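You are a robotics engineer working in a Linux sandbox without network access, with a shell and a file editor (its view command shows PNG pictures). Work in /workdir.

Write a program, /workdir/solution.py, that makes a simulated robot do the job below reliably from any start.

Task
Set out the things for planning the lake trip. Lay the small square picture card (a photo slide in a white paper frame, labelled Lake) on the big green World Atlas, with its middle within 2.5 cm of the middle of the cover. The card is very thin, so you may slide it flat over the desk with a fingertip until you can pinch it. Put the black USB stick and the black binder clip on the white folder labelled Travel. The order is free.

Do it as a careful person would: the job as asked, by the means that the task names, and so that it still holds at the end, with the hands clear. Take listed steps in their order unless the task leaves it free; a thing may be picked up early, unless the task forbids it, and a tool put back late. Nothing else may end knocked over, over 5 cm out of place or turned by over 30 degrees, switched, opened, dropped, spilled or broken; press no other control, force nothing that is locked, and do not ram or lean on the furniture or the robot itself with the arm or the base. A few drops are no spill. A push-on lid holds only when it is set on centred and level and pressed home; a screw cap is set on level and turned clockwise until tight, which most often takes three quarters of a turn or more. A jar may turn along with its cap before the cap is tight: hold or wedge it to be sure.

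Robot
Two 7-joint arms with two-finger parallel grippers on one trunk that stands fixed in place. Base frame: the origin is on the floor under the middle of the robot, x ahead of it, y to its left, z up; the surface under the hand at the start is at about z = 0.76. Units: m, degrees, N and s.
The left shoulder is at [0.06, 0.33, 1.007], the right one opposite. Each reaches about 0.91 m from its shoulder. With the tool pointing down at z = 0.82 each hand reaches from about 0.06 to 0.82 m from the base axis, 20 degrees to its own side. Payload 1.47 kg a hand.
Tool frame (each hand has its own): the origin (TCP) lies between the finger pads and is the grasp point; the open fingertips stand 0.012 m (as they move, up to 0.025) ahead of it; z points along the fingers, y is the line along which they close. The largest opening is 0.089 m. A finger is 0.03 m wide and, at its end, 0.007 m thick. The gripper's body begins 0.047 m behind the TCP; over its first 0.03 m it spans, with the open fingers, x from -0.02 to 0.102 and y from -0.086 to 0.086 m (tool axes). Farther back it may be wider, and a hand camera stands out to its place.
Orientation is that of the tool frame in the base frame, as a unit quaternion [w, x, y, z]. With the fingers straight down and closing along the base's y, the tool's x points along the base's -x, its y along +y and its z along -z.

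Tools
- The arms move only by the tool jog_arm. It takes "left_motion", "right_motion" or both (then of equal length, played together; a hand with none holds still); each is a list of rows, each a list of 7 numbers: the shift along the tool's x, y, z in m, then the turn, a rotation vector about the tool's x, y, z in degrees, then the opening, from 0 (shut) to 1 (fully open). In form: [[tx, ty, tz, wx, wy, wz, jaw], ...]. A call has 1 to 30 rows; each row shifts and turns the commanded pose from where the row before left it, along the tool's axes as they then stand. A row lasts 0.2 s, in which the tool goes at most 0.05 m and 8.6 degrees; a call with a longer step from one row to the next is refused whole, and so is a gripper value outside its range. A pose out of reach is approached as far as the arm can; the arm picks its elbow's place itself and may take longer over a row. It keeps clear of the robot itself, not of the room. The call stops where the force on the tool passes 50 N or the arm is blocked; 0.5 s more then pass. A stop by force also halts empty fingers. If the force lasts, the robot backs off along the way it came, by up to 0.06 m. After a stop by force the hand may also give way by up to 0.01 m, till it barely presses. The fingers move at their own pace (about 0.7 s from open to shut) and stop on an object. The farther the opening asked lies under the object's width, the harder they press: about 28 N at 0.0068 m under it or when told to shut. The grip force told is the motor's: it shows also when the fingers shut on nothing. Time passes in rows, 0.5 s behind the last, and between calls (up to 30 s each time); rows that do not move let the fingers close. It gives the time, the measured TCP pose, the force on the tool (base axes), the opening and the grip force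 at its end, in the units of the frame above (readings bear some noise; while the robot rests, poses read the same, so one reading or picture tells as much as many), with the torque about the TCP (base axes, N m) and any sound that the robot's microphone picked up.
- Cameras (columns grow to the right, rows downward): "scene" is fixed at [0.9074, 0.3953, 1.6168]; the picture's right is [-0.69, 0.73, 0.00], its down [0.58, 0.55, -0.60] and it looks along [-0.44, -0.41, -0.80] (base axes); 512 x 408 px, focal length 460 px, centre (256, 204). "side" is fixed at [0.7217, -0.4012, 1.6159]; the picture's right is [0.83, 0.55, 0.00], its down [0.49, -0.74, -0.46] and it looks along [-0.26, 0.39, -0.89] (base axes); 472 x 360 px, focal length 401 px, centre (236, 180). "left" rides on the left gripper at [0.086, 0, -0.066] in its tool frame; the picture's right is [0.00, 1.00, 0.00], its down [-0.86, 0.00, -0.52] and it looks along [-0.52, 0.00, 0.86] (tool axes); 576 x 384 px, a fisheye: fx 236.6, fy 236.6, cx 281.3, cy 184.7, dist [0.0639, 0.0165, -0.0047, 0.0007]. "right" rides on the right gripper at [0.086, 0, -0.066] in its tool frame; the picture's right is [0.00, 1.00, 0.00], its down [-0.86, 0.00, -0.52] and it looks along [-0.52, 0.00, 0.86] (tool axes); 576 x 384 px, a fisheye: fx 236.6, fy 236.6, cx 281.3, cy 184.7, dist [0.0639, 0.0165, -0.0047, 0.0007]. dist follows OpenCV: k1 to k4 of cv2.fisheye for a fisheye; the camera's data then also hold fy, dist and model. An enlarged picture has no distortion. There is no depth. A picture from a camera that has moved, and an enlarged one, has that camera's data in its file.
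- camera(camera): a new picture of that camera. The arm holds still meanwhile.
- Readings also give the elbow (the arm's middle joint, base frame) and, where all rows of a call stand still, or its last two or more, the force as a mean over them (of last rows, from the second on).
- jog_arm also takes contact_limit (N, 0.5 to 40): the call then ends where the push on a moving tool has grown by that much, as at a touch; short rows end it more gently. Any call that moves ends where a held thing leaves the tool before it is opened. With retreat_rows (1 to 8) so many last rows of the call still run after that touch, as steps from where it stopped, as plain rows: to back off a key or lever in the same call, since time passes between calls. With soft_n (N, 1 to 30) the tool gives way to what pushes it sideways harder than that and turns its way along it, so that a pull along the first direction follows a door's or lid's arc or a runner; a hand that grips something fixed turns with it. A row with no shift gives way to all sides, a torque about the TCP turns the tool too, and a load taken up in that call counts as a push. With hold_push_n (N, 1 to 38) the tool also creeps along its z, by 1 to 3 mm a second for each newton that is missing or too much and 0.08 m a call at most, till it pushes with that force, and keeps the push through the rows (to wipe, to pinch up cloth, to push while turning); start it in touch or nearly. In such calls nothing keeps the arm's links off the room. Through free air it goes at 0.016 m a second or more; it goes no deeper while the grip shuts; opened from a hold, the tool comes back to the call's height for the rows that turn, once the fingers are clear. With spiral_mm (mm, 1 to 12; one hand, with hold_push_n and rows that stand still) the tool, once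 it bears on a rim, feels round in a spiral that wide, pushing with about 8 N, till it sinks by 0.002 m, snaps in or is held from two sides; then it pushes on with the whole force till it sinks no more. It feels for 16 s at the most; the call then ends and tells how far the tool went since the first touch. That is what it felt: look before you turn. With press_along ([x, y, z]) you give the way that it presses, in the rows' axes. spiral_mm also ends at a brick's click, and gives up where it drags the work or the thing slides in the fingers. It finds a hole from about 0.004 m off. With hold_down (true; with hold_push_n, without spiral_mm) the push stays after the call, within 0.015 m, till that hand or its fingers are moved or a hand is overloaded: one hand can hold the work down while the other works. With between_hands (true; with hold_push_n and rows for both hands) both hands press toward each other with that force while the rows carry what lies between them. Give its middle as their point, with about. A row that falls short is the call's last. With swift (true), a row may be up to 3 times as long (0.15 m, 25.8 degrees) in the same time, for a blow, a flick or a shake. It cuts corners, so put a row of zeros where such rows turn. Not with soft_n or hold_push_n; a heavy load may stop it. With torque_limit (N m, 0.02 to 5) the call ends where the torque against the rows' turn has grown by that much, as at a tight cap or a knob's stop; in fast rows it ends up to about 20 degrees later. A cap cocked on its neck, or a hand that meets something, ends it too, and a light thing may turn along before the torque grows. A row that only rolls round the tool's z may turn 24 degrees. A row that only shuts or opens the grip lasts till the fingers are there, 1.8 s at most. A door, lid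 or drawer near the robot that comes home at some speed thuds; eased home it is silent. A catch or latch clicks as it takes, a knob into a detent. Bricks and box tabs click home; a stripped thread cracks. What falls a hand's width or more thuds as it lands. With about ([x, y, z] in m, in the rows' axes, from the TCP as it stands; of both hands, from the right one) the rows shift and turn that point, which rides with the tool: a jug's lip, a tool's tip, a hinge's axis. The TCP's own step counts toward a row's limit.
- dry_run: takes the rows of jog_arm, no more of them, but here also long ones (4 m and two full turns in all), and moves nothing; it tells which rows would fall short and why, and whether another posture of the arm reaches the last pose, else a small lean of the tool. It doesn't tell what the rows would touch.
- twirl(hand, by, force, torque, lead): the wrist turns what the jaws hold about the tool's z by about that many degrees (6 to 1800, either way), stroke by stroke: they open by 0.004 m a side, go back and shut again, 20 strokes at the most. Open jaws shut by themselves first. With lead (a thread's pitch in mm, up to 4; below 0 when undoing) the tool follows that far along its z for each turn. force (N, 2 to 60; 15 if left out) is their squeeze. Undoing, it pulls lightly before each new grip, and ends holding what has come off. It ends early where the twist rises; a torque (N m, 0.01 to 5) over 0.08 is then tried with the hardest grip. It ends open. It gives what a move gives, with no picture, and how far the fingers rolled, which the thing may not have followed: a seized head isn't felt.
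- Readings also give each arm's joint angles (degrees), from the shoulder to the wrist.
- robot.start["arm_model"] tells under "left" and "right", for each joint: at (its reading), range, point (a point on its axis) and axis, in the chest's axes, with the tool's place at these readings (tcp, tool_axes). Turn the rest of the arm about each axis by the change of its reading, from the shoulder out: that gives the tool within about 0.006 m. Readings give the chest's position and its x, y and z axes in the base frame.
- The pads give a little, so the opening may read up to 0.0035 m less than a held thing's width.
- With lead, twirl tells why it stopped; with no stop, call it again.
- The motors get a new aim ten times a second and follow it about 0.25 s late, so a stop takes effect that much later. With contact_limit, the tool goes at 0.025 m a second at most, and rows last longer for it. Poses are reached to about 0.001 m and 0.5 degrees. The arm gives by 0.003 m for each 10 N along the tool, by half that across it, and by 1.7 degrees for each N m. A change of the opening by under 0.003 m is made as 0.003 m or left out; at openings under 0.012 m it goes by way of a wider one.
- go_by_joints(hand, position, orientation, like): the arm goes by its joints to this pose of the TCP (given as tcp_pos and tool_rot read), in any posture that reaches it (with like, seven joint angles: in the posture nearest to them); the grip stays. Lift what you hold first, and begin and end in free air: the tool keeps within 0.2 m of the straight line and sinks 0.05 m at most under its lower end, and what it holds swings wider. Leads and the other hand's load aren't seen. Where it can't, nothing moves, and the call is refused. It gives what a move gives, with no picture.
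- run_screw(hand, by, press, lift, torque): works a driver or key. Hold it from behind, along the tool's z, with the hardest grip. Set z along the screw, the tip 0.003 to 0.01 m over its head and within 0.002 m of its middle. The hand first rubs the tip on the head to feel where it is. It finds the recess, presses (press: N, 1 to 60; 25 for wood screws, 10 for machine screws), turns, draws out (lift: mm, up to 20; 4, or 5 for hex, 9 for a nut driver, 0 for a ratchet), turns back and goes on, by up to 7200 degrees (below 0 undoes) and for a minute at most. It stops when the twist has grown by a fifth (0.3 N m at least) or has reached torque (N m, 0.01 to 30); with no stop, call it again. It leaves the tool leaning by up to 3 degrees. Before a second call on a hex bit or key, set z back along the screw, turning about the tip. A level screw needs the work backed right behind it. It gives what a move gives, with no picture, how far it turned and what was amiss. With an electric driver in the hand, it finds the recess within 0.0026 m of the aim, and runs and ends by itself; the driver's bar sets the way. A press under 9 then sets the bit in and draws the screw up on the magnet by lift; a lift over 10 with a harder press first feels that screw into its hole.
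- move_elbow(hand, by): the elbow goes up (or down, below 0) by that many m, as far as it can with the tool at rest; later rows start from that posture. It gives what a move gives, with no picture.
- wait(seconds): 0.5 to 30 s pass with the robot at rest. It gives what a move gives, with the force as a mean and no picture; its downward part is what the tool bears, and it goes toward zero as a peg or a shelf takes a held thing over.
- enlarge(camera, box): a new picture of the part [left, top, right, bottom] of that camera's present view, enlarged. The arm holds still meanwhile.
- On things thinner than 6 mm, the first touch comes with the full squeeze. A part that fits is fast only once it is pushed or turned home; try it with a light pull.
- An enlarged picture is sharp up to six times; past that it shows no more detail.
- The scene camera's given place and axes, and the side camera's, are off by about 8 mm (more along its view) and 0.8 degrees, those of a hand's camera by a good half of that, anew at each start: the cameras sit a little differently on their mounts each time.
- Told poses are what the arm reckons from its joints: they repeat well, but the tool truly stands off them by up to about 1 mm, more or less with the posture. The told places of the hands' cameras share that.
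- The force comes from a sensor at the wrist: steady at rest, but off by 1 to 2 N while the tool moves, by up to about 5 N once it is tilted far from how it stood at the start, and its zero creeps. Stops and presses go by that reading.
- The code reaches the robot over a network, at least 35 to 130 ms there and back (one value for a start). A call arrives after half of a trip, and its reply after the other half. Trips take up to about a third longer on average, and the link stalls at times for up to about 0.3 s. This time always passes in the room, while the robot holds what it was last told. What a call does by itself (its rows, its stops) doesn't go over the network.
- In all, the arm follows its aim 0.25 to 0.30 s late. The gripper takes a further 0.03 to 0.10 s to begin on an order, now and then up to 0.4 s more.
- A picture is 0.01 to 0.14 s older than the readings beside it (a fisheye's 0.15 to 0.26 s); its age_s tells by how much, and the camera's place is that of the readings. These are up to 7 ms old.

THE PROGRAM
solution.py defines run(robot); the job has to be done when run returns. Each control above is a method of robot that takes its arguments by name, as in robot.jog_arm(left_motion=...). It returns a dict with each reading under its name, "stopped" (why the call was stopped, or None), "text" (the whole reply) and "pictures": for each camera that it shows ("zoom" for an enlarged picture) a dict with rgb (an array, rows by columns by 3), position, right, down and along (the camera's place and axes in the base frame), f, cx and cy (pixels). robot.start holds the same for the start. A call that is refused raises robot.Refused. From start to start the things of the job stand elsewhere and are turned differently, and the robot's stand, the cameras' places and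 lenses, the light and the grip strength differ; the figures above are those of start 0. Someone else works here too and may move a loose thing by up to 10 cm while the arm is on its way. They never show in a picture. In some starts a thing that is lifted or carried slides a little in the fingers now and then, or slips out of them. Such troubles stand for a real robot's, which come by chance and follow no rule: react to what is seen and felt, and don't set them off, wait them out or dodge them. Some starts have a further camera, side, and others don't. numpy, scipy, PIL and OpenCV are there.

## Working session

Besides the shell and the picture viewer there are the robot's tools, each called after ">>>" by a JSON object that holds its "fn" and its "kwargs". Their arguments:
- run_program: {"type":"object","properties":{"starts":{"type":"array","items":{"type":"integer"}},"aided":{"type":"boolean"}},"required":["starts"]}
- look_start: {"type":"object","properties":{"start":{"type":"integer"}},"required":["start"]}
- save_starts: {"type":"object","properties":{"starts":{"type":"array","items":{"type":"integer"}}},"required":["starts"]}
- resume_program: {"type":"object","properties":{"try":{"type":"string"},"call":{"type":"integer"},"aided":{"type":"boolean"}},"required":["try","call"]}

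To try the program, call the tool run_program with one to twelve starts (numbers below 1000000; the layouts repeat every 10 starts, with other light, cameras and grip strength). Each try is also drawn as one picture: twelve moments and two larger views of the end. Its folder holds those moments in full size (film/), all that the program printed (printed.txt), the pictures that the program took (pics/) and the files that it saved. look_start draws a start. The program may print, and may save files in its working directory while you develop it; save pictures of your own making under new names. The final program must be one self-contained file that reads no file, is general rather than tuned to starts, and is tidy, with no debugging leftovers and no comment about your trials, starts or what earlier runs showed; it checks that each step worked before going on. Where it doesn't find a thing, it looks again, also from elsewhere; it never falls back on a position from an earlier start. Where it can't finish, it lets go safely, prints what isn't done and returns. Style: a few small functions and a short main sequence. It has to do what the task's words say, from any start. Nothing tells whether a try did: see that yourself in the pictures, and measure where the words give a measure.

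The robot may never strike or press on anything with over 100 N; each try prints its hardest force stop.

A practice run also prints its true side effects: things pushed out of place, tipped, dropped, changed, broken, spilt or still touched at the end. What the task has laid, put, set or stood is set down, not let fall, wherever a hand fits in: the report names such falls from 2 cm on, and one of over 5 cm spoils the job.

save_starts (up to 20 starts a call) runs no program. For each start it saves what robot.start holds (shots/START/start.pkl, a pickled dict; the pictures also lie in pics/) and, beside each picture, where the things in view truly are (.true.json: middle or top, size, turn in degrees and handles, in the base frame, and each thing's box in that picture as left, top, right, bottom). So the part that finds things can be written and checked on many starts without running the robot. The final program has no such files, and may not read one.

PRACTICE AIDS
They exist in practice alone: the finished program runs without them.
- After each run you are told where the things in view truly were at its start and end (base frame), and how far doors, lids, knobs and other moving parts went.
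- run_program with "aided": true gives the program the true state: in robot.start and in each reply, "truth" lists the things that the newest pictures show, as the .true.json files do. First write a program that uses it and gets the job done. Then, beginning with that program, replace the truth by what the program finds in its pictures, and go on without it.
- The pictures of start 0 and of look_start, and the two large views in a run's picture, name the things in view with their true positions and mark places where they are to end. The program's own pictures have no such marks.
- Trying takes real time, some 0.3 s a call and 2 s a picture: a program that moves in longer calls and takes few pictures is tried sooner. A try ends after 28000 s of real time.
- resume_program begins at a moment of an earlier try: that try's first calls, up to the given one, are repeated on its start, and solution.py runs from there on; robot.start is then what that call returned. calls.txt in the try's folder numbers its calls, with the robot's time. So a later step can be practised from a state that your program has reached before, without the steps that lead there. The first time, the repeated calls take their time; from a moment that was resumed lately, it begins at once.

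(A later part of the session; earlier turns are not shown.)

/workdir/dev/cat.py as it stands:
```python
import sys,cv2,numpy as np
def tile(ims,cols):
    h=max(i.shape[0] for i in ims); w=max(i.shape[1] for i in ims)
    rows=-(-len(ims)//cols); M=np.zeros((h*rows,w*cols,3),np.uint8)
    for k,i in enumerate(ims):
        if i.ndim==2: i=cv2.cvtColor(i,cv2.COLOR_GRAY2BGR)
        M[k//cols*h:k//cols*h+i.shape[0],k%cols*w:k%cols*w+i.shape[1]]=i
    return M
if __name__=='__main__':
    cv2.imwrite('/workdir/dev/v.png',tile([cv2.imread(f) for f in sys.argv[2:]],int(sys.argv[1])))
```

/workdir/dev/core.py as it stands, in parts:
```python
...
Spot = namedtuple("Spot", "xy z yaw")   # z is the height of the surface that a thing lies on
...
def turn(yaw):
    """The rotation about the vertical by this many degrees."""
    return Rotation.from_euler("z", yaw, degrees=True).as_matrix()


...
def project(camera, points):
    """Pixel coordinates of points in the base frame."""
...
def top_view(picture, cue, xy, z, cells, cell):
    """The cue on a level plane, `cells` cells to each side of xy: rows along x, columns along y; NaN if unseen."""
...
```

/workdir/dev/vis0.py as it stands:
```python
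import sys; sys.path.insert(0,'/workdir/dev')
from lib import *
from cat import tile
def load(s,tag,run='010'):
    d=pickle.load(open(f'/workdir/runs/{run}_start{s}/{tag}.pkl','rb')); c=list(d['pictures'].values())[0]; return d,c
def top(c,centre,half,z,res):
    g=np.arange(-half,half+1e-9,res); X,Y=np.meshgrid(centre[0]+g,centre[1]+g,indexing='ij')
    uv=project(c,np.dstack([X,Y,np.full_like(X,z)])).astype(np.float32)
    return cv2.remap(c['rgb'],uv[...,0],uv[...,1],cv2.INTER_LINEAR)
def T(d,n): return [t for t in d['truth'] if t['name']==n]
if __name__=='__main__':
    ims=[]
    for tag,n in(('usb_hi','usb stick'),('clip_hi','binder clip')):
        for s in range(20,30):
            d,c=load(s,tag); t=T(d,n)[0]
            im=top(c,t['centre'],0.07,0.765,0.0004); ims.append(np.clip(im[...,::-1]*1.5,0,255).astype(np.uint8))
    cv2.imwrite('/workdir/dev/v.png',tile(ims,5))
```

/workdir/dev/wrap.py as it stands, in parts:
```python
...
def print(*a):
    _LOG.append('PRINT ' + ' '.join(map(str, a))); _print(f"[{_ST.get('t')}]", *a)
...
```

>>> {"fn": "run_program", "kwargs": {"starts": [0], "aided": true}}

```text
start 0: the program ran to its end; ended at 576 s after 358 calls; force stops 0; side effects: none; picture: runs/012_start0/film.png
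truly, at the start (base frame, m): photo slide middle [0.481, 0.04, 0.761], turned -89.0 degrees; book middle [0.47, -0.17, 0.777], turned -90.0 degrees; usb stick middle [0.66, -0.258, 0.764], turned -61.0 degrees; file folder middle [0.7, 0.252, 0.798], turned 58.0 degrees; binder clip middle [0.684, -0.181, 0.768], turned -128.0 degrees; stapled manual middle [0.575, -0.46, 0.763], turned -82.0 degrees; letter middle [0.56, -0.495, 0.787], its own corners [[0.423, -0.418, 0.79], [0.451, -0.605, 0.77], [0.697, -0.572, 0.789], [0.668, -0.385, 0.766]], 100% lying open; monitor middle [0.85, -0.265, 0.975], turned -88.0 degrees; lid middle [0.725, -0.02, 0.844], turned -90.0 degrees; monitor power key middle [0.811, -0.492, 0.863], slid to -0.0 (shut 0.0, open 0.003); lid middle [0.69, -0.08, 0.799], turned -90.0 degrees; stapled report middle [0.65, 0.27, 0.773], turned -70.0 degrees; keyboard middle [0.595, -0.575, 0.778], turned -52.0 degrees; file folder middle [0.66, 0.276, 0.781], turned 14.0 degrees; file folder middle [0.62, 0.3, 0.764], turned -30.0 degrees; stapled report middle [0.69, 0.27, 0.79], turned -30.0 degrees
truly, at the end (base frame, m): photo slide middle [0.462, -0.171, 0.796], turned -124.0 degrees; book middle [0.47, -0.17, 0.777], turned -90.0 degrees; usb stick middle [0.717, 0.286, 0.807], turned 19.0 degrees; file folder middle [0.7, 0.252, 0.798], turned 58.0 degrees; binder clip middle [0.689, 0.231, 0.811], turned -61.0 degrees; letter middle [0.56, -0.495, 0.787], its own corners [[0.423, -0.418, 0.79], [0.451, -0.605, 0.77], [0.697, -0.572, 0.789], [0.668, -0.385, 0.766]], 100% lying open; stapled manual middle [0.575, -0.46, 0.763], turned -82.0 degrees; keyboard middle [0.595, -0.575, 0.778], turned -52.0 degrees; file folder middle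 [0.62, 0.3, 0.764], turned -30.0 degrees; file folder middle [0.66, 0.276, 0.781], turned 14.0 degrees; stapled report middle [0.65, 0.27, 0.773], turned -70.0 degrees; keyboard enter key middle [0.636, -0.622, 0.786], slid to -0.0 (shut 0.0, open 0.003); stapled report middle [0.69, 0.27, 0.79], turned -30.0 degrees; legal pad middle [0.52, -0.73, 0.763], turned 10.0 degrees; keyboard print key middle [0.701, -0.613, 0.786], slid to -0.0 (shut 0.0, open 0.003)
truly, parts that move: monitor power key slides from 0 (shut) to 3 (open) mm: -0 at the start, -0 to -0 on the way, -0 at the end; keyboard enter key slides from 0 (shut) to 3 (open) mm: -0 at the start, -0 to -0 on the way, -0 at the end; keyboard print key slides from 0 (shut) to 3 (open) mm: -0 at the start, -0 to -0 on the way, -0 at the end; computer backup key slides from 0 (shut) to 3 (open) mm: -0 at the start, -0 to -0 on the way, -0 at the end; telephone talk key slides from 0 (shut) to 3 (open) mm: -0 at the start, -0 to -0 on the way, -0 at the end; telephone hash key slides from 0 (shut) to 3 (open) mm: -0 at the start, -0 to -0 on the way, -0 at the end; telephone erase key slides from 0 (shut) to 3 (open) mm: -0 at the start, -0 to -0 on the way, -0 at the end; telephone zero key slides from 0 (shut) to 3 (open) mm: -0 at the start, -0 to -0 on the way, -0 at the end
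[338.4] Trying again: the binder clip is not in sight
[575.6] Done.
```

```bash
cd /workdir; grep -E "LOC|calib|STOP|PRINT|REFUSED" runs/012_start0/log.txt | cut -c1-190
```

```text
   LOC pic1 World Atlas score=0.80 xy=[ 0.471  -0.1725] z=0.760 yaw=0 ERR=[ 1.  -2.5] 0
   LOC pic2 World Atlas score=0.80 xy=[ 0.471  -0.1725] z=0.760 yaw=0 ERR=[ 1.  -2.5] 0
   calibrate 30 [ 1.6327  0.0374  3.2977 -0.0028  0.5586 -0.0677] 0.01718532943076334 0.11891323771251461
   calibrate 30 [-0.9899  5.2394  0.0975  7.122  -1.6772 -0.6093] 0.04712438635664368 0.14137714148595992
   LOC pic12 Travel folder score=0.53 xy=[0.6905 0.256 ] z=0.760 yaw=60 ERR=[-9.5  4. ] 2
   LOC pic13 Travel folder score=0.56 xy=[0.6935 0.2545] z=0.760 yaw=60 ERR=[-6.5  2.5] 2
   LOC pic14 World Atlas score=0.73 xy=[ 0.4695 -0.1725] z=0.760 yaw=0 ERR=[-0.5 -2.5] 0
   LOC pic15 USB stick score=0.73 xy=[ 0.6555 -0.253 ] z=0.760 yaw=300 ERR=[-1.1 -1.1] 1
   LOC pic16 USB stick score=0.70 xy=[ 0.6565 -0.2516] z=0.760 yaw=298 ERR=[-0.1  0.3] -1
   LOC pic17 USB stick score=0.68 xy=[ 0.6572 -0.2523] z=0.760 yaw=297 ERR=[ 0.6 -0.4] -2
83 t=119.7 R touch<set_down p=[ 0.3897 -0.173   0.8218] F=[ 0.  -0.1  0.3] w=0.018 q=[7, -5, 18, 150, 2, 35, -108] STOP stopped in row 7 (right hand): the force on the tool changed by as muc
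   LOC pic18 USB stick score=0.68 xy=[ 0.3897 -0.1731] z=0.795 yaw=309 ERR=[ 0.4 -0.3] -3
   LOC pic19 USB stick score=0.75 xy=[ 0.39   -0.1738] z=0.795 yaw=310 ERR=[ 0.7 -1. ] -2
   LOC pic20 USB stick score=0.74 xy=[ 0.3907 -0.1738] z=0.795 yaw=312 ERR=[ 1.4 -1. ] 0
106 t=166.6 L touch<set_down p=[0.7114 0.2842 0.8287] F=[0.4 0.3 0.3] w=0.018 q=[-4, 45, 11, 76, -9, 60, 27] STOP stopped in row 7 (left hand): the force on the tool changed by as much as wa
   LOC pic21 USB stick score=0.63 xy=[0.7121 0.2807] z=0.803 yaw=20 ERR=[ 1.8 -3.1] 1
   LOC pic22 binder clip score=0.59 xy=[ 0.6702 -0.171 ] z=0.760 yaw=321 ERR=[-0.8 -0.2] -1
   LOC pic23 binder clip score=0.69 xy=[ 0.6709 -0.1714] z=0.760 yaw=323 ERR=[-0.1 -0.6] 1
   LOC pic24 binder clip score=0.55 xy=[ 0.6709 -0.1718] z=0.760 yaw=323 ERR=[-0.1 -0.9] 1
135 t=213.4 R touch<set_down p=[ 0.3906 -0.1726  0.8228] F=[-0.1 -0.2  1.4] w=0.0319 q=[10, -5, 16, 149, 3, 36, -128] STOP stopped in row 8 (right hand): the force on the tool changed by as 
   LOC pic25 binder clip score=0.42 xy=[ 0.394 -0.173] z=0.795 yaw=330 ERR=[ 4.4 -1. ] -1
   LOC pic26 binder clip score=0.41 xy=[ 0.5216 -0.1123] z=0.795 yaw=90 ERR=[132.1  59.7] 119
   LOC pic27 binder clip score=0.33 xy=[ 0.451  -0.3816] z=0.760 yaw=100 ERR=[  61.4 -209.6] 129
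   LOC pic28 binder clip score=0.36 xy=[0.4856 0.0272] z=0.760 yaw=98 ERR=[ 96.  199.2] 127
   LOC pic29 binder clip score=0.30 xy=[ 0.6775 -0.0902] z=0.760 yaw=37 ERR=[288.   81.8] 66
   LOC pic30 binder clip score=0.33 xy=[ 0.6667 -0.3533] z=0.760 yaw=99 ERR=[ 277.1 -181.2] 128
   LOC pic31 binder clip score=0.41 xy=[ 0.7287 -0.0078] z=0.760 yaw=241 ERR=[339.1 164.2] -90
   LOC pic32 binder clip score=0.28 xy=[0.5602 0.1313] z=0.760 yaw=110 ERR=[170.6 303.3] 139
   LOC pic33 binder clip score=0.38 xy=[0.7006 0.2811] z=0.803 yaw=287 ERR=[311.1 453.1] -44
   LOC pic34 binder clip score=0.45 xy=[ 0.3922 -0.1734] z=0.795 yaw=331 ERR=[ 2.6 -1.3] 0
   LOC pic35 binder clip score=0.41 xy=[ 0.5196 -0.1126] z=0.795 yaw=90 ERR=[130.   59.4] 119
   LOC pic36 binder clip score=0.31 xy=[ 0.4072 -0.453 ] z=0.760 yaw=39 ERR=[  17.6 -281. ] 68
   LOC pic37 binder clip score=0.34 xy=[0.4909 0.0506] z=0.760 yaw=182 ERR=[101.3 222.6] -149
   LOC pic38 binder clip score=0.34 xy=[ 0.6716 -0.0808] z=0.760 yaw=340 ERR=[282.   91.2] 9
   LOC pic39 binder clip score=0.32 xy=[ 0.666  -0.3525] z=0.760 yaw=96 ERR=[ 276.4 -180.5] 125
   LOC pic40 binder clip score=0.40 xy=[ 0.7241 -0.0113] z=0.760 yaw=129 ERR=[334.5 160.7] 158
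   LOC pic41 binder clip score=0.29 xy=[0.4446 0.2832] z=0.760 yaw=149 ERR=[ 55.1 455.2] 178
   LOC pic42 binder clip score=0.38 xy=[0.6996 0.2818] z=0.803 yaw=109 ERR=[310.  453.8] 138
PRINT Trying again: the binder clip is not in sight
   LOC pic43 binder clip score=0.43 xy=[ 0.3943 -0.1734] z=0.795 yaw=330 ERR=[ 4.7 -1.3] -1
   LOC pic44 binder clip score=0.42 xy=[ 0.5213 -0.1126] z=0.795 yaw=93 ERR=[131.7  59.4] 122
   LOC pic45 binder clip score=0.32 xy=[ 0.4446 -0.3903] z=0.760 yaw=190 ERR=[  55.1 -218.3] -141
   LOC pic46 binder clip score=0.37 xy=[0.4853 0.0272] z=0.760 yaw=96 ERR=[ 95.7 199.2] 125
   LOC pic47 binder clip score=0.33 xy=[ 0.6783 -0.0745] z=0.760 yaw=311 ERR=[288.7  97.5] -20
   LOC pic48 binder clip score=0.34 xy=[ 0.6667 -0.3529] z=0.760 yaw=99 ERR=[ 277.1 -180.9] 128
   LOC pic49 binder clip score=0.40 xy=[ 0.7272 -0.0071] z=0.760 yaw=243 ERR=[337.7 164.9] -88
   LOC pic50 binder clip score=0.29 xy=[0.4496 0.2723] z=0.760 yaw=238 ERR=[ 60.  444.3] -93
   LOC pic51 binder clip score=0.38 xy=[0.7006 0.2818] z=0.803 yaw=109 ERR=[311.1 453.8] 138
   LOC pic52 binder clip score=0.45 xy=[ 0.3933 -0.1737] z=0.795 yaw=331 ERR=[ 3.7 -1.7] 0
   LOC pic53 binder clip score=0.59 xy=[ 0.3912 -0.1737] z=0.795 yaw=332 ERR=[ 1.6 -1.7] 1
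   LOC pic54 binder clip score=0.51 xy=[ 0.3915 -0.1733] z=0.795 yaw=328 ERR=[ 1.9 -1.3] -3
280 t=439.1 L touch<set_down p=[0.6768 0.2246 0.8291] F=[0.7 0.5 0.1] w=0.0319 q=[0, 39, 13, 85, -10, 57, -136] STOP stopped in row 7 (left hand): the force on the tool changed by as much as
   LOC pic55 binder clip score=0.45 xy=[0.6749 0.2238] z=0.803 yaw=32 ERR=[0.3 0.7] 3
   LOC pic56 binder clip score=0.49 xy=[0.6747 0.2237] z=0.803 yaw=32 ERR=[0.2 0.6] 3
   LOC pic57 Lake slide score=0.90 xy=[0.4813 0.039 ] z=0.760 yaw=91 ERR=[ 0.3 -1. ] 0
298 t=469.4 L touch<feel_edge p=[0.3498 0.1183 0.7771] F=[-0.6  0.1 -0.1] w=0.0 q=[5, 2, 31, 152, -3, 26, -142] STOP stopped in row 14 (left hand): the force on the tool changed by as much a
   LOC pic58 Lake slide score=0.93 xy=[0.4813 0.0394] z=0.760 yaw=91 ERR=[ 0.3 -0.6] 0
   LOC pic59 Lake slide score=0.92 xy=[0.4813 0.0394] z=0.760 yaw=91 ERR=[ 0.3 -0.6] 0
309 t=486.5 L touch<slide p=[0.4904 0.0395 0.7857] F=[-0.5  0.6  1.4] w=0.0 q=[11, 27, 24, 116, -17, 40, -134] STOP stopped in row 22 (left hand): the force on the tool changed by as much as
   LOC pic60 Lake slide score=0.93 xy=[0.3757 0.0596] z=0.760 yaw=92 ERR=[ 0.7 -0.4] 1
   LOC pic61 Lake slide score=0.93 xy=[0.3753 0.0596] z=0.760 yaw=92 ERR=[ 0.3 -0.4] 1
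322 t=511.9 L touch<slide p=[0.3855 0.0605 0.7858] F=[0.2 0.8 0.4] w=0.0 q=[9, 12, 30, 139, -11, 31, -133] STOP stopped in row 22 (left hand): the force on the tool changed by as much as was
   LOC pic62 Lake slide score=0.93 xy=[0.3711 0.0551] z=0.760 yaw=92 ERR=[ 1.1 -0.9] 0
   LOC pic63 Lake slide score=0.93 xy=[0.3711 0.0554] z=0.760 yaw=92 ERR=[ 1.1 -0.6] 0
347 t=553.3 L touch<lay_down p=[ 0.4485 -0.1541  0.8364] F=[0.5 0.4 0.6] w=0.0012 q=[24, 38, 22, 95, 30, 49, 166] STOP stopped in row 14 (left hand): the force on the tool changed by as much
   LOC pic64 Lake slide score=0.90 xy=[ 0.4618 -0.1721] z=0.795 yaw=57 ERR=[-0.2 -1.1] 1
PRINT Done.
```

View /workdir/runs/012_start0/film.png

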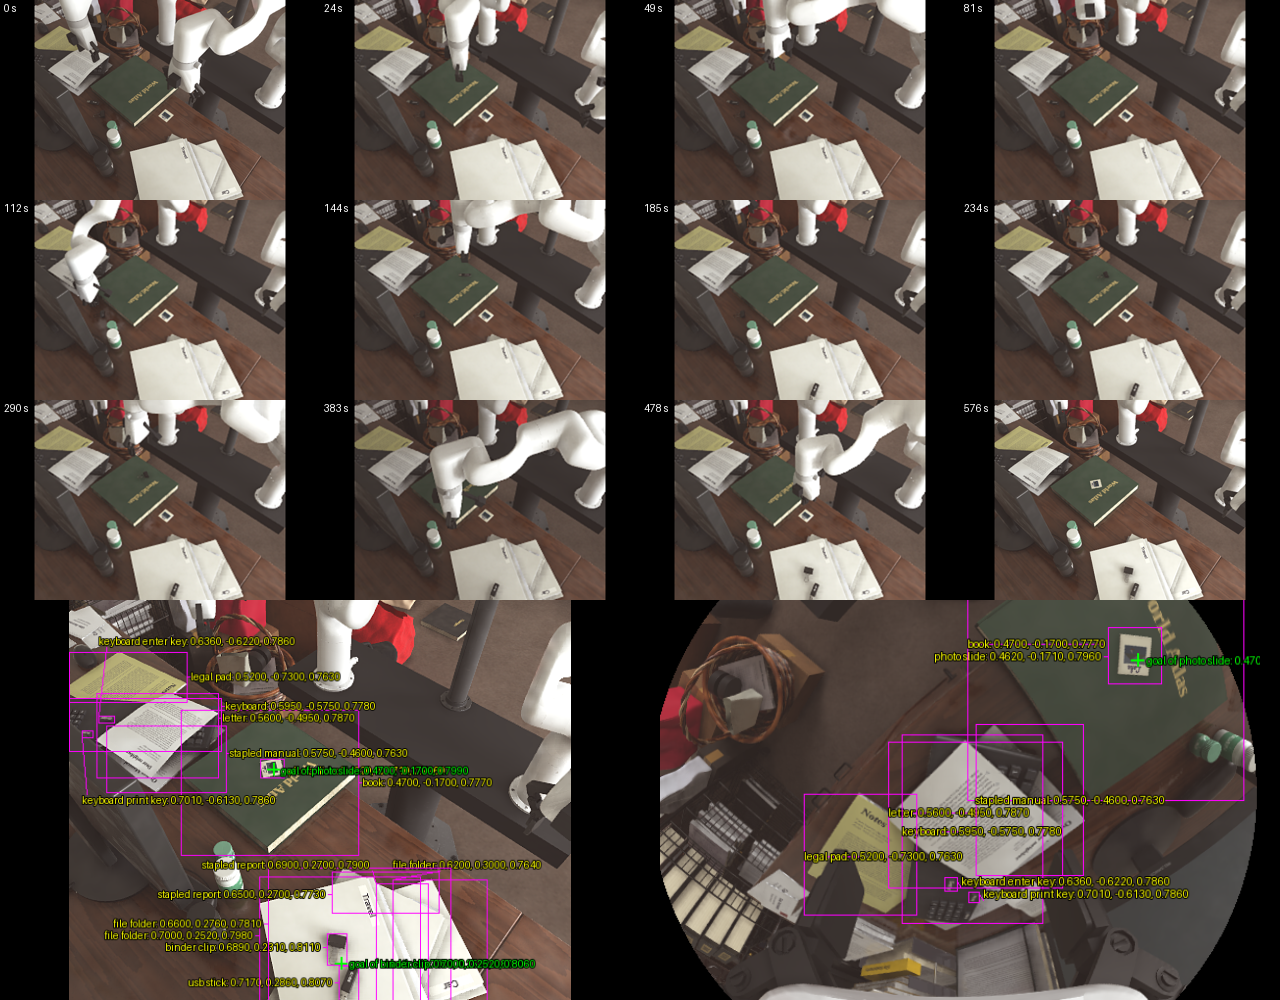

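```bash
cd /workdir/dev; cat > d1.py <<'E'
import sys,pickle,numpy as np,cv2,importlib.util,re
sys.path.insert(0,'/workdir/dev')
from cat import tile
np.set_printoptions(precision=4,suppress=True,linewidth=170)
import core as S
S.note=lambda *a:None
def pic(run,n):
    d=pickle.load(open(f'/workdir/runs/{run}/p{n:03d}.pkl','rb')); return d,list(d['pictures'].values())[0]
def true(d,name):
    ts=sorted([t for t in d['truth'] if t['name']==name],key=lambda t:t['centre'][2])
    if not ts: return None
    t=ts[-1]; a=np.radians(t['yaw']); c=np.array(t['centre'][:2]); y=t['yaw']
    if name=='binder clip': c=c-0.0165*np.array([-np.sin(a),np.cos(a)]); y+=90
    if name=='usb stick': c=c-0.007*np.array([np.cos(a),np.sin(a)])
    return S.Spot(c,t['foot_top_z'][0],y)
def crop(c,P,half,size=300):
    a=np.linspace(0,6.28,12); uv=S.project(c,np.array(P)+half*np.c_[np.cos(a),np.sin(a),0*a]); m=uv.mean(0); r=np.ptp(uv,axis=0).max()/2
    M=np.array([[2*r/size,0,m[0]-r],[0,2*r/size,m[1]-r]])
    return cv2.warpAffine(c['rgb'],M,(size,size),flags=cv2.INTER_CUBIC|cv2.WARP_INVERSE_MAP)
if __name__=='__main__':
    A=[];B=[]
    for n in (22,24,25,53,54,55):
        d,c=pic('012_start0',n); t=true(d,'binder clip'); im=crop(c,[*t.xy+0.012*S.turn(t.yaw)[:2,0],t.z+.008],0.04)
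        A.append(np.clip(im[...,::-1]*1.3,0,255).astype(np.uint8)); f=cv2.GaussianBlur(np.log(im.astype(np.float32)+4)@np.float32([1,-1,0]),(0,0),2)
        B.append(np.clip((f+.3)*350,0,255).astype(np.uint8))
    cv2.imwrite('v.png',tile(A+B,6))
E
python d1.py
```

```text
(no output)
```

View /workdir/dev/v.png

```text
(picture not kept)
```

```bash
cd /workdir; grep -vE "LOC|calibrate [0-9]" runs/012_start0/log.txt | sed -E 's/ F=\[[^]]*\]//; s/ STOP.*/ STOP/' | awk '$1<=136 || $1>=290' | cut -c1-130
```

```text
1 t=3.2 L park<home p=[0.401  0.4196 1.0305] w=0.0888 q=[-2, -25, -10, 130, -5, 74, -149]
2 t=5.0 L swing<home<get_ready p=[0.4003 0.4202 1.0296] w=0.0888 q=[-11, -25, -3, 130, -1, 74, -154]
3 t=7.0 R park<home p=[ 0.3991 -0.4205  1.0298] w=0.0888 q=[64, -55, -53, 127, -40, 92, -140]
4 t=9.3 R swing<home<get_ready p=[ 0.4    -0.4203  1.0298] w=0.0888 q=[-11, -25, -3, 130, -2, 74, -154]
5 t=12.1 R move<hover p=[ 0.4196 -0.1511  1.1009] w=0.0888 q=[8, -15, 16, 110, 4, 84, -159]
6 t=13.7 R move<hover p=[ 0.4204 -0.1487  1.0998] w=0.0888 q=[8, -15, 16, 110, 4, 84, -158]
9 t=15.8 R move<hover p=[ 0.4414 -0.1727  1.1   ] w=0.0888 q=[6, -13, 14, 108, 4, 84, -159]
10 t=16.6 R move<hover p=[ 0.4405 -0.1724  1.0996] w=0.0888 q=[6, -13, 14, 108, 3, 84, -158]
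15 t=20.3 R move<hover p=[ 0.4704 -0.112   0.9953] w=0.0888 q=[10, -2, 18, 115, 0, 67, -160]
16 t=21.1 R move<hover p=[ 0.4715 -0.1125  0.9954] w=0.0888 q=[10, -2, 18, 114, 1, 67, -161]
19 t=24.4 R move<hover p=[ 0.4712 -0.1129  0.9343] w=0.0888 q=[10, 1, 18, 121, 0, 58, -99]
20 t=25.2 R move<hover p=[ 0.4705 -0.1123  0.9355] w=0.0888 q=[10, 1, 18, 121, 0, 58, -100]
23 t=28.6 R move<hover p=[ 0.471  -0.1128  0.9953] w=0.0888 q=[10, -2, 18, 115, 1, 67, -41]
24 t=29.4 R move<hover p=[ 0.4706 -0.112   0.9949] w=0.0888 q=[10, -2, 18, 114, 0, 68, -40]
27 t=32.7 R move<hover p=[ 0.4705 -0.1119  0.9353] w=0.0888 q=[10, 1, 18, 121, 0, 58, 20]
28 t=33.5 R move<hover p=[ 0.471  -0.1124  0.9352] w=0.0888 q=[10, 1, 18, 121, 0, 58, 20]
31 t=37.2 R park<take p=[ 0.3998 -0.4208  1.0304] w=0.0888 q=[-12, -25, -2, 130, -1, 74, 20]
32 t=40.6 L move<hover p=[ 0.4697 -0.1137  0.9959] w=0.0888 q=[28, 29, 27, 76, -13, 78, -152]
33 t=41.4 L move<hover p=[ 0.4711 -0.1118  0.9948] w=0.0888 q=[27, 28, 27, 78, -13, 77, -153]
36 t=44.7 L move<hover p=[ 0.4703 -0.1134  0.9351] w=0.0888 q=[34, 29, 18, 84, -9, 68, -94]
37 t=45.5 L move<hover p=[ 0.4718 -0.1119  0.9352] w=0.0888 q=[33, 28, 18, 85, -9, 68, -95]
40 t=48.9 L move<hover p=[ 0.4703 -0.1127  0.9951] w=0.0888 q=[40, 26, 10, 77, -4, 77, -37]
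41 t=49.7 L move<hover p=[ 0.4712 -0.1119  0.9952] w=0.0888 q=[40, 26, 10, 77, -4, 77, -38]
44 t=53.0 L move<hover p=[ 0.4713 -0.113   0.9351] w=0.0888 q=[46, 28, 1, 85, 0, 67, 20]
45 t=53.8 L move<hover p=[ 0.4705 -0.1125  0.935 ] w=0.0888 q=[46, 27, 1, 85, -1, 67, 20]
48 t=59.2 L park<home p=[0.3986 0.4189 1.0308] w=0.0888 q=[15, -28, -24, 130, -12, 76, 31]
49 t=62.5 L swing<home<hover p=[0.4003 0.4195 1.0299] w=0.0888 q=[-16, -25, 1, 130, 0, 74, 155]
50 t=65.4 L move<hover p=[0.5892 0.2511 1.0508] w=0.0888 q=[-4, 11, 14, 90, -2, 79, 157]
51 t=67.1 L move<hover p=[0.5901 0.2485 1.05  ] w=0.0888 q=[-3, 12, 14, 89, -3, 80, 157]
54 t=70.3 L move<hover p=[0.6599 0.2569 1.0512] w=0.0888 q=[-2, 28, 12, 67, -6, 86, 158]
55 t=72.0 L move<hover p=[0.6615 0.2551 1.049 ] w=0.0888 q=[-1, 28, 12, 66, -6, 86, 158]
58 t=75.4 L park<take p=[0.3985 0.4193 1.0304] w=0.0888 q=[-15, -25, 0, 131, 0, 74, 156]
59 t=78.8 R swing<home<hover p=[ 0.3999 -0.4204  1.03  ] w=0.0888 q=[-16, -25, 1, 130, 0, 74, 154]
60 t=80.8 R move<hover p=[ 0.4421 -0.1716  1.1008] w=0.0888 q=[-1, -13, 20, 108, 4, 84, 151]
61 t=81.7 R move<hover p=[ 0.4403 -0.1733  1.1007] w=0.0888 q=[-1, -14, 20, 108, 5, 84, 151]
64 t=85.0 R move<hover p=[ 0.6702 -0.2225  0.9598] w=0.0888 q=[-1, 31, 15, 77, -8, 73, 159]
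65 t=85.8 R move<hover p=[ 0.6693 -0.2221  0.9605] w=0.0888 q=[0, 31, 15, 77, -8, 73, 159]
68 t=88.4 R grip<close_in<pick p=[ 0.6686 -0.2222  0.9607] w=0.0269 q=[0, 31, 14, 77, -8, 73, 159]
69 t=90.8 R park<home p=[ 0.3993 -0.4185  1.0286] w=0.0269 q=[-16, -25, 1, 131, 1, 74, 155]
70 t=96.8 R swing<home<hover p=[ 0.3999 -0.4201  1.0306] w=0.0269 q=[-12, -25, -3, 130, -1, 74, -112]
71 t=99.5 R move<hover p=[ 0.6561 -0.2534  0.9291] w=0.0269 q=[1, 27, 8, 87, -4, 66, -110]
72 t=101.6 R move<hover p=[ 0.6558 -0.253   0.8901] w=0.0269 q=[1, 29, 8, 90, -4, 61, -110]
75 t=105.7 R move<hover p=[ 0.656  -0.252   0.8342] w=0.0269 q=[1, 33, 7, 94, -5, 53, -108]
78 t=107.7 R move<pick p=[ 0.6575 -0.2516  0.8342] w=0.0269 q=[2, 34, 7, 93, -5, 54, -106]
79 t=112.3 R touch<pick p=[ 0.6576 -0.2523  0.7868] w=0.0269 q=[2, 38, 7, 94, -6, 48, -106]
80 t=113.3 R grip<pick<advance_to_folder p=[ 0.6576 -0.2523  0.7866] w=0.018 q=[2, 38, 7, 94, -6, 48, -106]
81 t=114.8 R move<set_down p=[ 0.6567 -0.2519  0.8344] w=0.018 q=[1, 34, 8, 93, -5, 54, -106]
82 t=117.8 R move<set_down p=[ 0.3897 -0.1717  0.8324] w=0.018 q=[8, -7, 18, 149, 4, 37, -109]
83 t=119.7 R touch<set_down p=[ 0.3897 -0.173   0.8218] w=0.018 q=[7, -5, 18, 150, 2, 35, -108] STOP
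84 t=120.8 R grip<set_down<advance_to_folder p=[ 0.3897 -0.173   0.8217] w=0.0341 q=[7, -5, 18, 150, 2, 35, -108]
85 t=122.1 R lift<set_down p=[ 0.3898 -0.173   0.9301] w=0.0341 q=[9, -19, 16, 142, 6, 56, -111]
86 t=124.9 R park<take p=[ 0.402  -0.4196  1.0291] w=0.0341 q=[-12, -24, -2, 130, -1, 74, -106]
87 t=128.5 L move<hover p=[ 0.3888 -0.1712  0.9593] w=0.0888 q=[28, 31, 38, 83, -19, 73, 166]
88 t=129.3 L move<hover p=[ 0.3892 -0.1717  0.9595] w=0.0888 q=[28, 31, 38, 83, -19, 73, 166]
91 t=131.9 L grip<close_in<pick p=[ 0.3892 -0.1717  0.9599] w=0.0269 q=[28, 31, 38, 83, -19, 73, 166]
92 t=136.3 L park<home p=[0.3997 0.4192 1.0289] w=0.0269 q=[-17, -25, 2, 131, 1, 74, 154]
93 t=140.0 L swing<home<hover p=[0.3999 0.4194 1.0298] w=0.0269 q=[-13, -25, -1, 130, 0, 74, 6]
94 t=144.0 L move<hover p=[ 0.3895 -0.1729  0.9277] w=0.0269 q=[31, 32, 34, 86, -19, 69, 17]
95 t=145.0 L move<hover p=[ 0.3904 -0.1733  0.9262] w=0.0269 q=[30, 31, 34, 87, -18, 68, 17]
98 t=149.2 L move<hover p=[ 0.3889 -0.1734  0.8648] w=0.0269 q=[30, 35, 34, 91, -22, 60, 20]
101 t=152.1 L move<pick p=[ 0.3912 -0.1738  0.8657] w=0.0269 q=[31, 36, 33, 90, -22, 61, 22]
102 t=156.3 L touch<pick p=[ 0.3905 -0.1731  0.8202] w=0.0269 q=[32, 39, 31, 93, -24, 55, 23]
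103 t=157.3 L grip<pick<advance_to_folder p=[ 0.3906 -0.1731  0.8204] w=0.018 q=[32, 39, 31, 93, -24, 55, 23]
104 t=159.1 L move<set_down p=[ 0.3912 -0.1728  0.8419] w=0.018 q=[31, 37, 32, 92, -23, 58, 22]
105 t=164.5 L move<set_down p=[0.7111 0.2845 0.8397] w=0.018 q=[-4, 44, 11, 76, -8, 61, 27]
106 t=166.6 L touch<set_down p=[0.7114 0.2842 0.8287] w=0.018 q=[-4, 45, 11, 76, -9, 60, 27] STOP
107 t=167.6 L grip<set_down<advance_to_folder p=[0.7113 0.2842 0.8286] w=0.0341 q=[-4, 45, 11, 76, -9, 60, 27]
108 t=168.8 L lift<set_down p=[0.7102 0.2848 0.9291] w=0.0341 q=[-3, 39, 11, 68, -7, 73, 26]
109 t=170.1 L grip<search<advance_to_folder p=[0.7104 0.2847 0.9297] w=0.0888 q=[-3, 39, 11, 68, -7, 73, 26]
110 t=172.6 L park<home p=[0.4004 0.4212 1.0307] w=0.0888 q=[-17, -25, 1, 130, 1, 74, 21]
111 t=176.0 L swing<home<hover p=[0.4006 0.4201 1.03  ] w=0.0888 q=[-16, -25, 1, 130, 0, 74, 155]
112 t=178.4 L move<hover p=[0.7107 0.2824 0.9612] w=0.0888 q=[-2, 39, 10, 63, -6, 78, 158]
113 t=179.2 L move<hover p=[0.7114 0.2858 0.9591] w=0.0888 q=[-2, 40, 9, 62, -6, 79, 158]
116 t=183.3 L park<take p=[0.3991 0.4209 1.0293] w=0.0888 q=[-15, -25, 0, 130, 0, 74, 155]
117 t=185.3 R grip<search<advance_to_folder p=[ 0.4007 -0.4199  1.0289] w=0.0888 q=[-12, -25, -3, 130, -1, 74, -106]
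118 t=187.9 R move<hover p=[ 0.6705 -0.222   0.9606] w=0.0888 q=[4, 31, 9, 76, -5, 74, -152]
119 t=188.7 R move<hover p=[ 0.6692 -0.223   0.9604] w=0.0888 q=[3, 30, 9, 78, -4, 72, -152]
122 t=191.6 R grip<close_in<pick p=[ 0.6691 -0.2229  0.96  ] w=0.0403 q=[3, 30, 9, 78, -4, 72, -152]
123 t=193.0 R move<hover p=[ 0.6704 -0.1704  0.9294] w=0.0403 q=[10, 34, 6, 76, -4, 70, -124]
124 t=195.2 R move<hover p=[ 0.67   -0.1718  0.89  ] w=0.0403 q=[10, 36, 6, 80, -4, 64, -124]
127 t=199.2 R move<hover p=[ 0.6706 -0.1712  0.8349] w=0.0403 q=[9, 39, 7, 84, -5, 58, -126]
130 t=201.3 R move<pick p=[ 0.6713 -0.1721  0.8348] w=0.0403 q=[10, 39, 7, 84, -5, 57, -126]
131 t=205.9 R touch<pick p=[ 0.671  -0.1716  0.7873] w=0.0403 q=[9, 43, 7, 86, -6, 51, -125]
132 t=206.9 R grip<pick<advance_to_folder p=[ 0.671  -0.1716  0.7875] w=0.0319 q=[9, 43, 7, 86, -6, 51, -125]
133 t=208.3 R move<set_down p=[ 0.6715 -0.1725  0.8335] w=0.0319 q=[9, 39, 7, 84, -6, 56, -125]
134 t=211.3 R move<set_down p=[ 0.3894 -0.173   0.8348] w=0.0319 q=[10, -7, 16, 149, 4, 38, -128]
135 t=213.4 R touch<set_down p=[ 0.3906 -0.1726  0.8228] w=0.0319 q=[10, -5, 16, 149, 3, 36, -128] STOP
136 t=214.4 R grip<set_down<advance_to_folder p=[ 0.3906 -0.1727  0.8228] w=0.048 q=[10, -5, 16, 149, 3, 36, -128]
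PRINT Trying again: the binder clip is not in sight
290 t=451.6 L move<hover p=[0.4997 0.0764 0.9593] w=0.0888 q=[4, 8, 28, 109, -5, 63, -151]
291 t=452.4 L move<hover p=[0.5    0.078  0.9605] w=0.0888 q=[3, 8, 28, 109, -4, 64, -152]
294 t=455.2 L grip<feel_edge<draw_to_edge p=[0.5    0.0778 0.9604] w=0.0 q=[3, 8, 28, 109, -4, 64, -152]
295 t=457.0 L move<hover p=[0.3196 0.1201 0.9305] w=0.0 q=[10, -27, 27, 146, 14, 59, -153]
296 t=462.0 L move<hover p=[0.3195 0.1183 0.82  ] w=0.0 q=[9, -12, 32, 155, 10, 35, -148]
297 t=466.0 L touch<feel_edge p=[0.3195 0.1178 0.7772] w=0.0 q=[7, -2, 33, 157, 2, 25, -142]
298 t=469.4 L touch<feel_edge p=[0.3498 0.1183 0.7771] w=0.0 q=[5, 2, 31, 152, -3, 26, -142] STOP
299 t=470.3 L move<feel_edge p=[0.3402 0.1181 0.7773] w=0.0 q=[6, 1, 31, 154, -2, 26, -142]
300 t=471.7 L lift<close_in p=[0.3399 0.1192 0.9299] w=0.0 q=[10, -23, 26, 144, 12, 58, -153]
301 t=472.5 L grip<close_in<draw_to_edge p=[0.3403 0.1193 0.93  ] w=0.0 q=[10, -23, 26, 144, 12, 58, -153]
302 t=474.2 L move<hover p=[0.4902 0.0385 0.9299] w=0.0 q=[8, 13, 28, 109, -7, 60, -141]
303 t=476.5 L move<hover p=[0.4901 0.0391 0.8902] w=0.0 q=[8, 15, 28, 113, -8, 54, -140]
306 t=480.4 L move<hover p=[0.4903 0.039  0.8349] w=0.0 q=[10, 21, 26, 115, -13, 46, -137]
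309 t=486.5 L touch<slide p=[0.4904 0.0395 0.7857] w=0.0 q=[11, 27, 24, 116, -17, 40, -134] STOP
310 t=487.8 L slide<draw_to_edge<advance_to_atlas p=[0.4912 0.0387 0.7854] w=0.0 q=[11, 27, 24, 116, -17, 40, -134]
311 t=489.4 L slide<draw_to_edge p=[0.491  0.0548 0.7856] w=0.0 q=[9, 25, 24, 119, -16, 39, -136]
312 t=495.6 L slide<draw_to_edge p=[0.3847 0.0601 0.7854] w=0.0 q=[9, 12, 30, 139, -12, 31, -132]
313 t=497.2 L lift<slide p=[0.3808 0.0613 0.7932] w=0.0 q=[9, 10, 31, 139, -10, 33, -133]
314 t=498.7 L lift<close_in p=[0.3801 0.0621 0.9299] w=0.0 q=[8, -8, 31, 131, 5, 56, -144]
315 t=499.5 L grip<close_in<draw_to_edge p=[0.3805 0.062  0.9298] w=0.0 q=[8, -8, 31, 131, 5, 56, -144]
316 t=501.8 L move<hover p=[0.3804 0.057  0.8896] w=0.0 q=[8, -4, 32, 134, 3, 49, -142]
319 t=505.8 L move<hover p=[0.3853 0.0604 0.8344] w=0.0 q=[8, 4, 32, 137, -3, 40, -138]
322 t=511.9 L touch<slide p=[0.3855 0.0605 0.7858] w=0.0 q=[9, 12, 30, 139, -11, 31, -133] STOP
323 t=513.1 L slide<draw_to_edge<advance_to_atlas p=[0.3857 0.0604 0.7855] w=0.0 q=[9, 12, 29, 138, -11, 31, -132]
324 t=513.9 L slide<draw_to_edge p=[0.3856 0.0582 0.7856] w=0.0 q=[10, 12, 29, 138, -11, 31, -132]
325 t=515.0 L slide<draw_to_edge p=[0.3823 0.0561 0.7854] w=0.0 q=[10, 12, 30, 139, -11, 31, -132]
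326 t=516.6 L lift<slide p=[0.3789 0.0564 0.7939] w=0.0 q=[10, 10, 30, 139, -10, 33, -132]
327 t=518.0 L lift<close_in p=[0.3779 0.0565 0.9301] w=0.0 q=[8, -8, 31, 131, 5, 56, -143]
328 t=518.9 L grip<close_in<draw_to_edge p=[0.3784 0.0561 0.9301] w=0.0 q=[8, -8, 32, 131, 5, 56, -143]
329 t=521.2 L move<hover p=[0.3813 0.0581 0.8895] w=0.0 q=[8, -4, 32, 134, 3, 49, -142]
332 t=525.2 L move<hover p=[0.3799 0.055  0.8349] w=0.0 q=[9, 4, 32, 137, -3, 40, -136]
335 t=527.7 L lift<pinch p=[0.3799 0.0557 0.9306] w=0.0 q=[9, -8, 31, 130, 5, 56, -143]
336 t=528.9 L grip<pinch<advance_to_atlas p=[0.3799 0.0557 0.9306] w=0.0401 q=[9, -8, 31, 130, 5, 56, -143]
337 t=534.6 L swing<pinch<advance_to_atlas p=[0.4047 0.0554 0.8702] w=0.0401 q=[3, -2, 20, 158, 128, 54, 111]
338 t=535.6 L move<pinch p=[0.359  0.0937 0.8386] w=0.0401 q=[0, -5, 17, 165, 118, 56, 110]
339 t=536.7 L move<pinch p=[0.3357 0.1133 0.8198] w=0.0401 q=[-8, 13, 8, 166, 110, 78, 90]
340 t=539.3 L move<pinch p=[0.3354 0.1127 0.7684] w=0.0401 q=[-9, 30, 7, 160, 109, 80, 80]
341 t=541.9 L move<pinch p=[0.3382 0.0634 0.7691] w=0.0401 q=[-4, 31, 14, 158, 120, 78, 79]
342 t=543.1 L grip<pinch<advance_to_atlas p=[0.3381 0.0631 0.7693] w=0.0012 q=[-4, 31, 14, 158, 120, 78, 79]
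343 t=544.3 L move<lay_down p=[0.339  0.0643 0.7895] w=0.0012 q=[-4, 24, 15, 161, 121, 77, 83]
344 t=545.8 L move<lay_down p=[0.3885 0.0644 0.84  ] w=0.0012 q=[2, 0, 21, 153, 101, 45, 123]
345 t=547.2 L move<lay_down p=[0.4182 0.0641 0.8651] w=0.0012 q=[2, 3, 20, 138, 58, 47, 148]
346 t=550.0 L move<lay_down p=[ 0.45   -0.1521  0.8646] w=0.0012 q=[23, 35, 22, 95, 29, 52, 168]
347 t=553.3 L touch<lay_down p=[ 0.4485 -0.1541  0.8364] w=0.0012 q=[24, 38, 22, 95, 30, 49, 166] STOP
348 t=554.5 L grip<lay_down<advance_to_atlas p=[ 0.4478 -0.1533  0.8363] w=0.0449 q=[24, 37, 22, 96, 30, 49, 166]
349 t=555.8 L grip<lay_down<advance_to_atlas p=[ 0.4478 -0.1533  0.8363] w=0.0799 q=[24, 37, 22, 96, 30, 49, 166]
350 t=557.4 L move<lay_down p=[ 0.4762 -0.113   0.8764] w=0.0799 q=[19, 33, 20, 94, 29, 56, 165]
351 t=558.4 L lift<park p=[ 0.4768 -0.1124  0.9296] w=0.0799 q=[19, 29, 20, 92, 29, 62, 168]
352 t=562.6 L park<home p=[0.4022 0.4195 1.03  ] w=0.0799 q=[-20, -24, -14, 135, 30, 75, 164]
353 t=564.8 L swing<home<hover p=[0.3999 0.4202 1.0299] w=0.0799 q=[-16, -25, 1, 130, 0, 74, 154]
354 t=568.6 L move<hover p=[ 0.47   -0.1721  0.9575] w=0.0799 q=[32, 42, 32, 65, -22, 79, 166]
355 t=569.6 L move<hover p=[ 0.4695 -0.1724  0.9599] w=0.0799 q=[31, 42, 33, 65, -21, 79, 165]
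358 t=575.6 L park p=[0.4007 0.4182 1.0335] w=0.0799 q=[-19, -25, 3, 130, 2, 75, 153]
PRINT Done.
```

```bash
cd /workdir/dev; cat > d2.py <<'E'
from d1 import *
from vis0 import load
import time
def word(text,cell,length=0.05):
    ink=cv2.putText(np.zeros((120,400),np.float32),text,(20,90),cv2.FONT_HERSHEY_SIMPLEX,3,1,8)
    x,y,w,h=cv2.boundingRect(np.uint8(ink>0)); return ink[y:y+h,x:x+w]
ims=[]
P=[(s,load(s,'L2')) for s in range(20,30)]+[(0,pic('012_start0',13))]
for s,(d,c) in P:
    t=true(d,'file folder'); v=np.nan_to_num(S.top_view(c,S.DARK,t.xy,0.803,400,0.0005))
    M=cv2.getRotationMatrix2D((400,400),90-t.yaw,1); v=cv2.warpAffine(v,M,(801,801))
    r=v[150:300,80:400]; ims.append(cv2.resize(np.uint8(255*(r.max()-r)/np.ptp(r)),None,fx=1.5,fy=1.5))
    out=[]
    for L,H in((0.046,0.011),(0.048,0.012),(0.05,0.012),(0.05,0.013),(0.052,0.013)):
        T=cv2.GaussianBlur(np.pad(cv2.resize(word('Travel',0),(round(L/.0005),round(H/.0005)),interpolation=cv2.INTER_AREA),8),(0,0),2)
        R=cv2.matchTemplate(cv2.GaussianBlur(v,(0,0),1),T,cv2.TM_CCOEFF_NORMED); i,j=np.unravel_index(R.argmax(),R.shape)
        out.append((round(float(R.max()),2),int(i+T.shape[0]/2-400),int(j+T.shape[1]/2-400)))
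    print(s,out)
ims.append(np.uint8(cv2.resize(T,None,fx=1.5,fy=1.5)*255))
cv2.imwrite('v.png',tile(ims,3))
E
python d2.py
```

```text
20 [(1.0, -346, -293), (0.88, -175, -179), (0.82, -175, -179), (1.0, -344, -303), (1.0, -351, 331)]
21 [(1.0, -334, -248), (1.0, -364, 318), (1.0, 381, -311), (1.0, -340, -247), (1.0, -336, 340)]
22 [(1.0, -334, 334), (0.91, -333, -251), (1.0, 367, -320), (1.0, -344, 333), (1.0, -338, 339)]
23 [(0.9, -376, 308), (0.87, -172, -193), (0.9, -348, -295), (1.0, 336, -338), (1.0, -343, 336)]
24 [(0.97, -310, -278), (0.96, -361, 320), (1.0, -329, -250), (1.0, -346, 332), (1.0, -338, 339)]
25 [(0.89, -178, -192), (0.89, -178, -192), (1.0, -345, -232), (1.0, -332, 341), (1.0, 366, -321)]
26 [(1.0, -372, -251), (1.0, -348, 328), (0.87, -348, -295), (1.0, -343, 334), (1.0, -371, -262)]
27 [(1.0, -352, 323), (0.88, -166, -187), (0.82, -166, -187), (1.0, -357, 325), (1.0, -346, 334)]
28 [(0.9, -370, 312), (1.0, -356, 323), (1.0, -338, -311), (1.0, -342, -306), (1.0, -371, -262)]
29 [(0.9, -365, 315), (1.0, 346, 324), (0.84, -176, -191), (1.0, -340, 336), (1.0, -351, 331)]
0 [(1.0, -367, -259), (0.89, -377, 310), (1.0, -356, 325), (1.0, -373, -257), (1.0, -368, -267)]
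```

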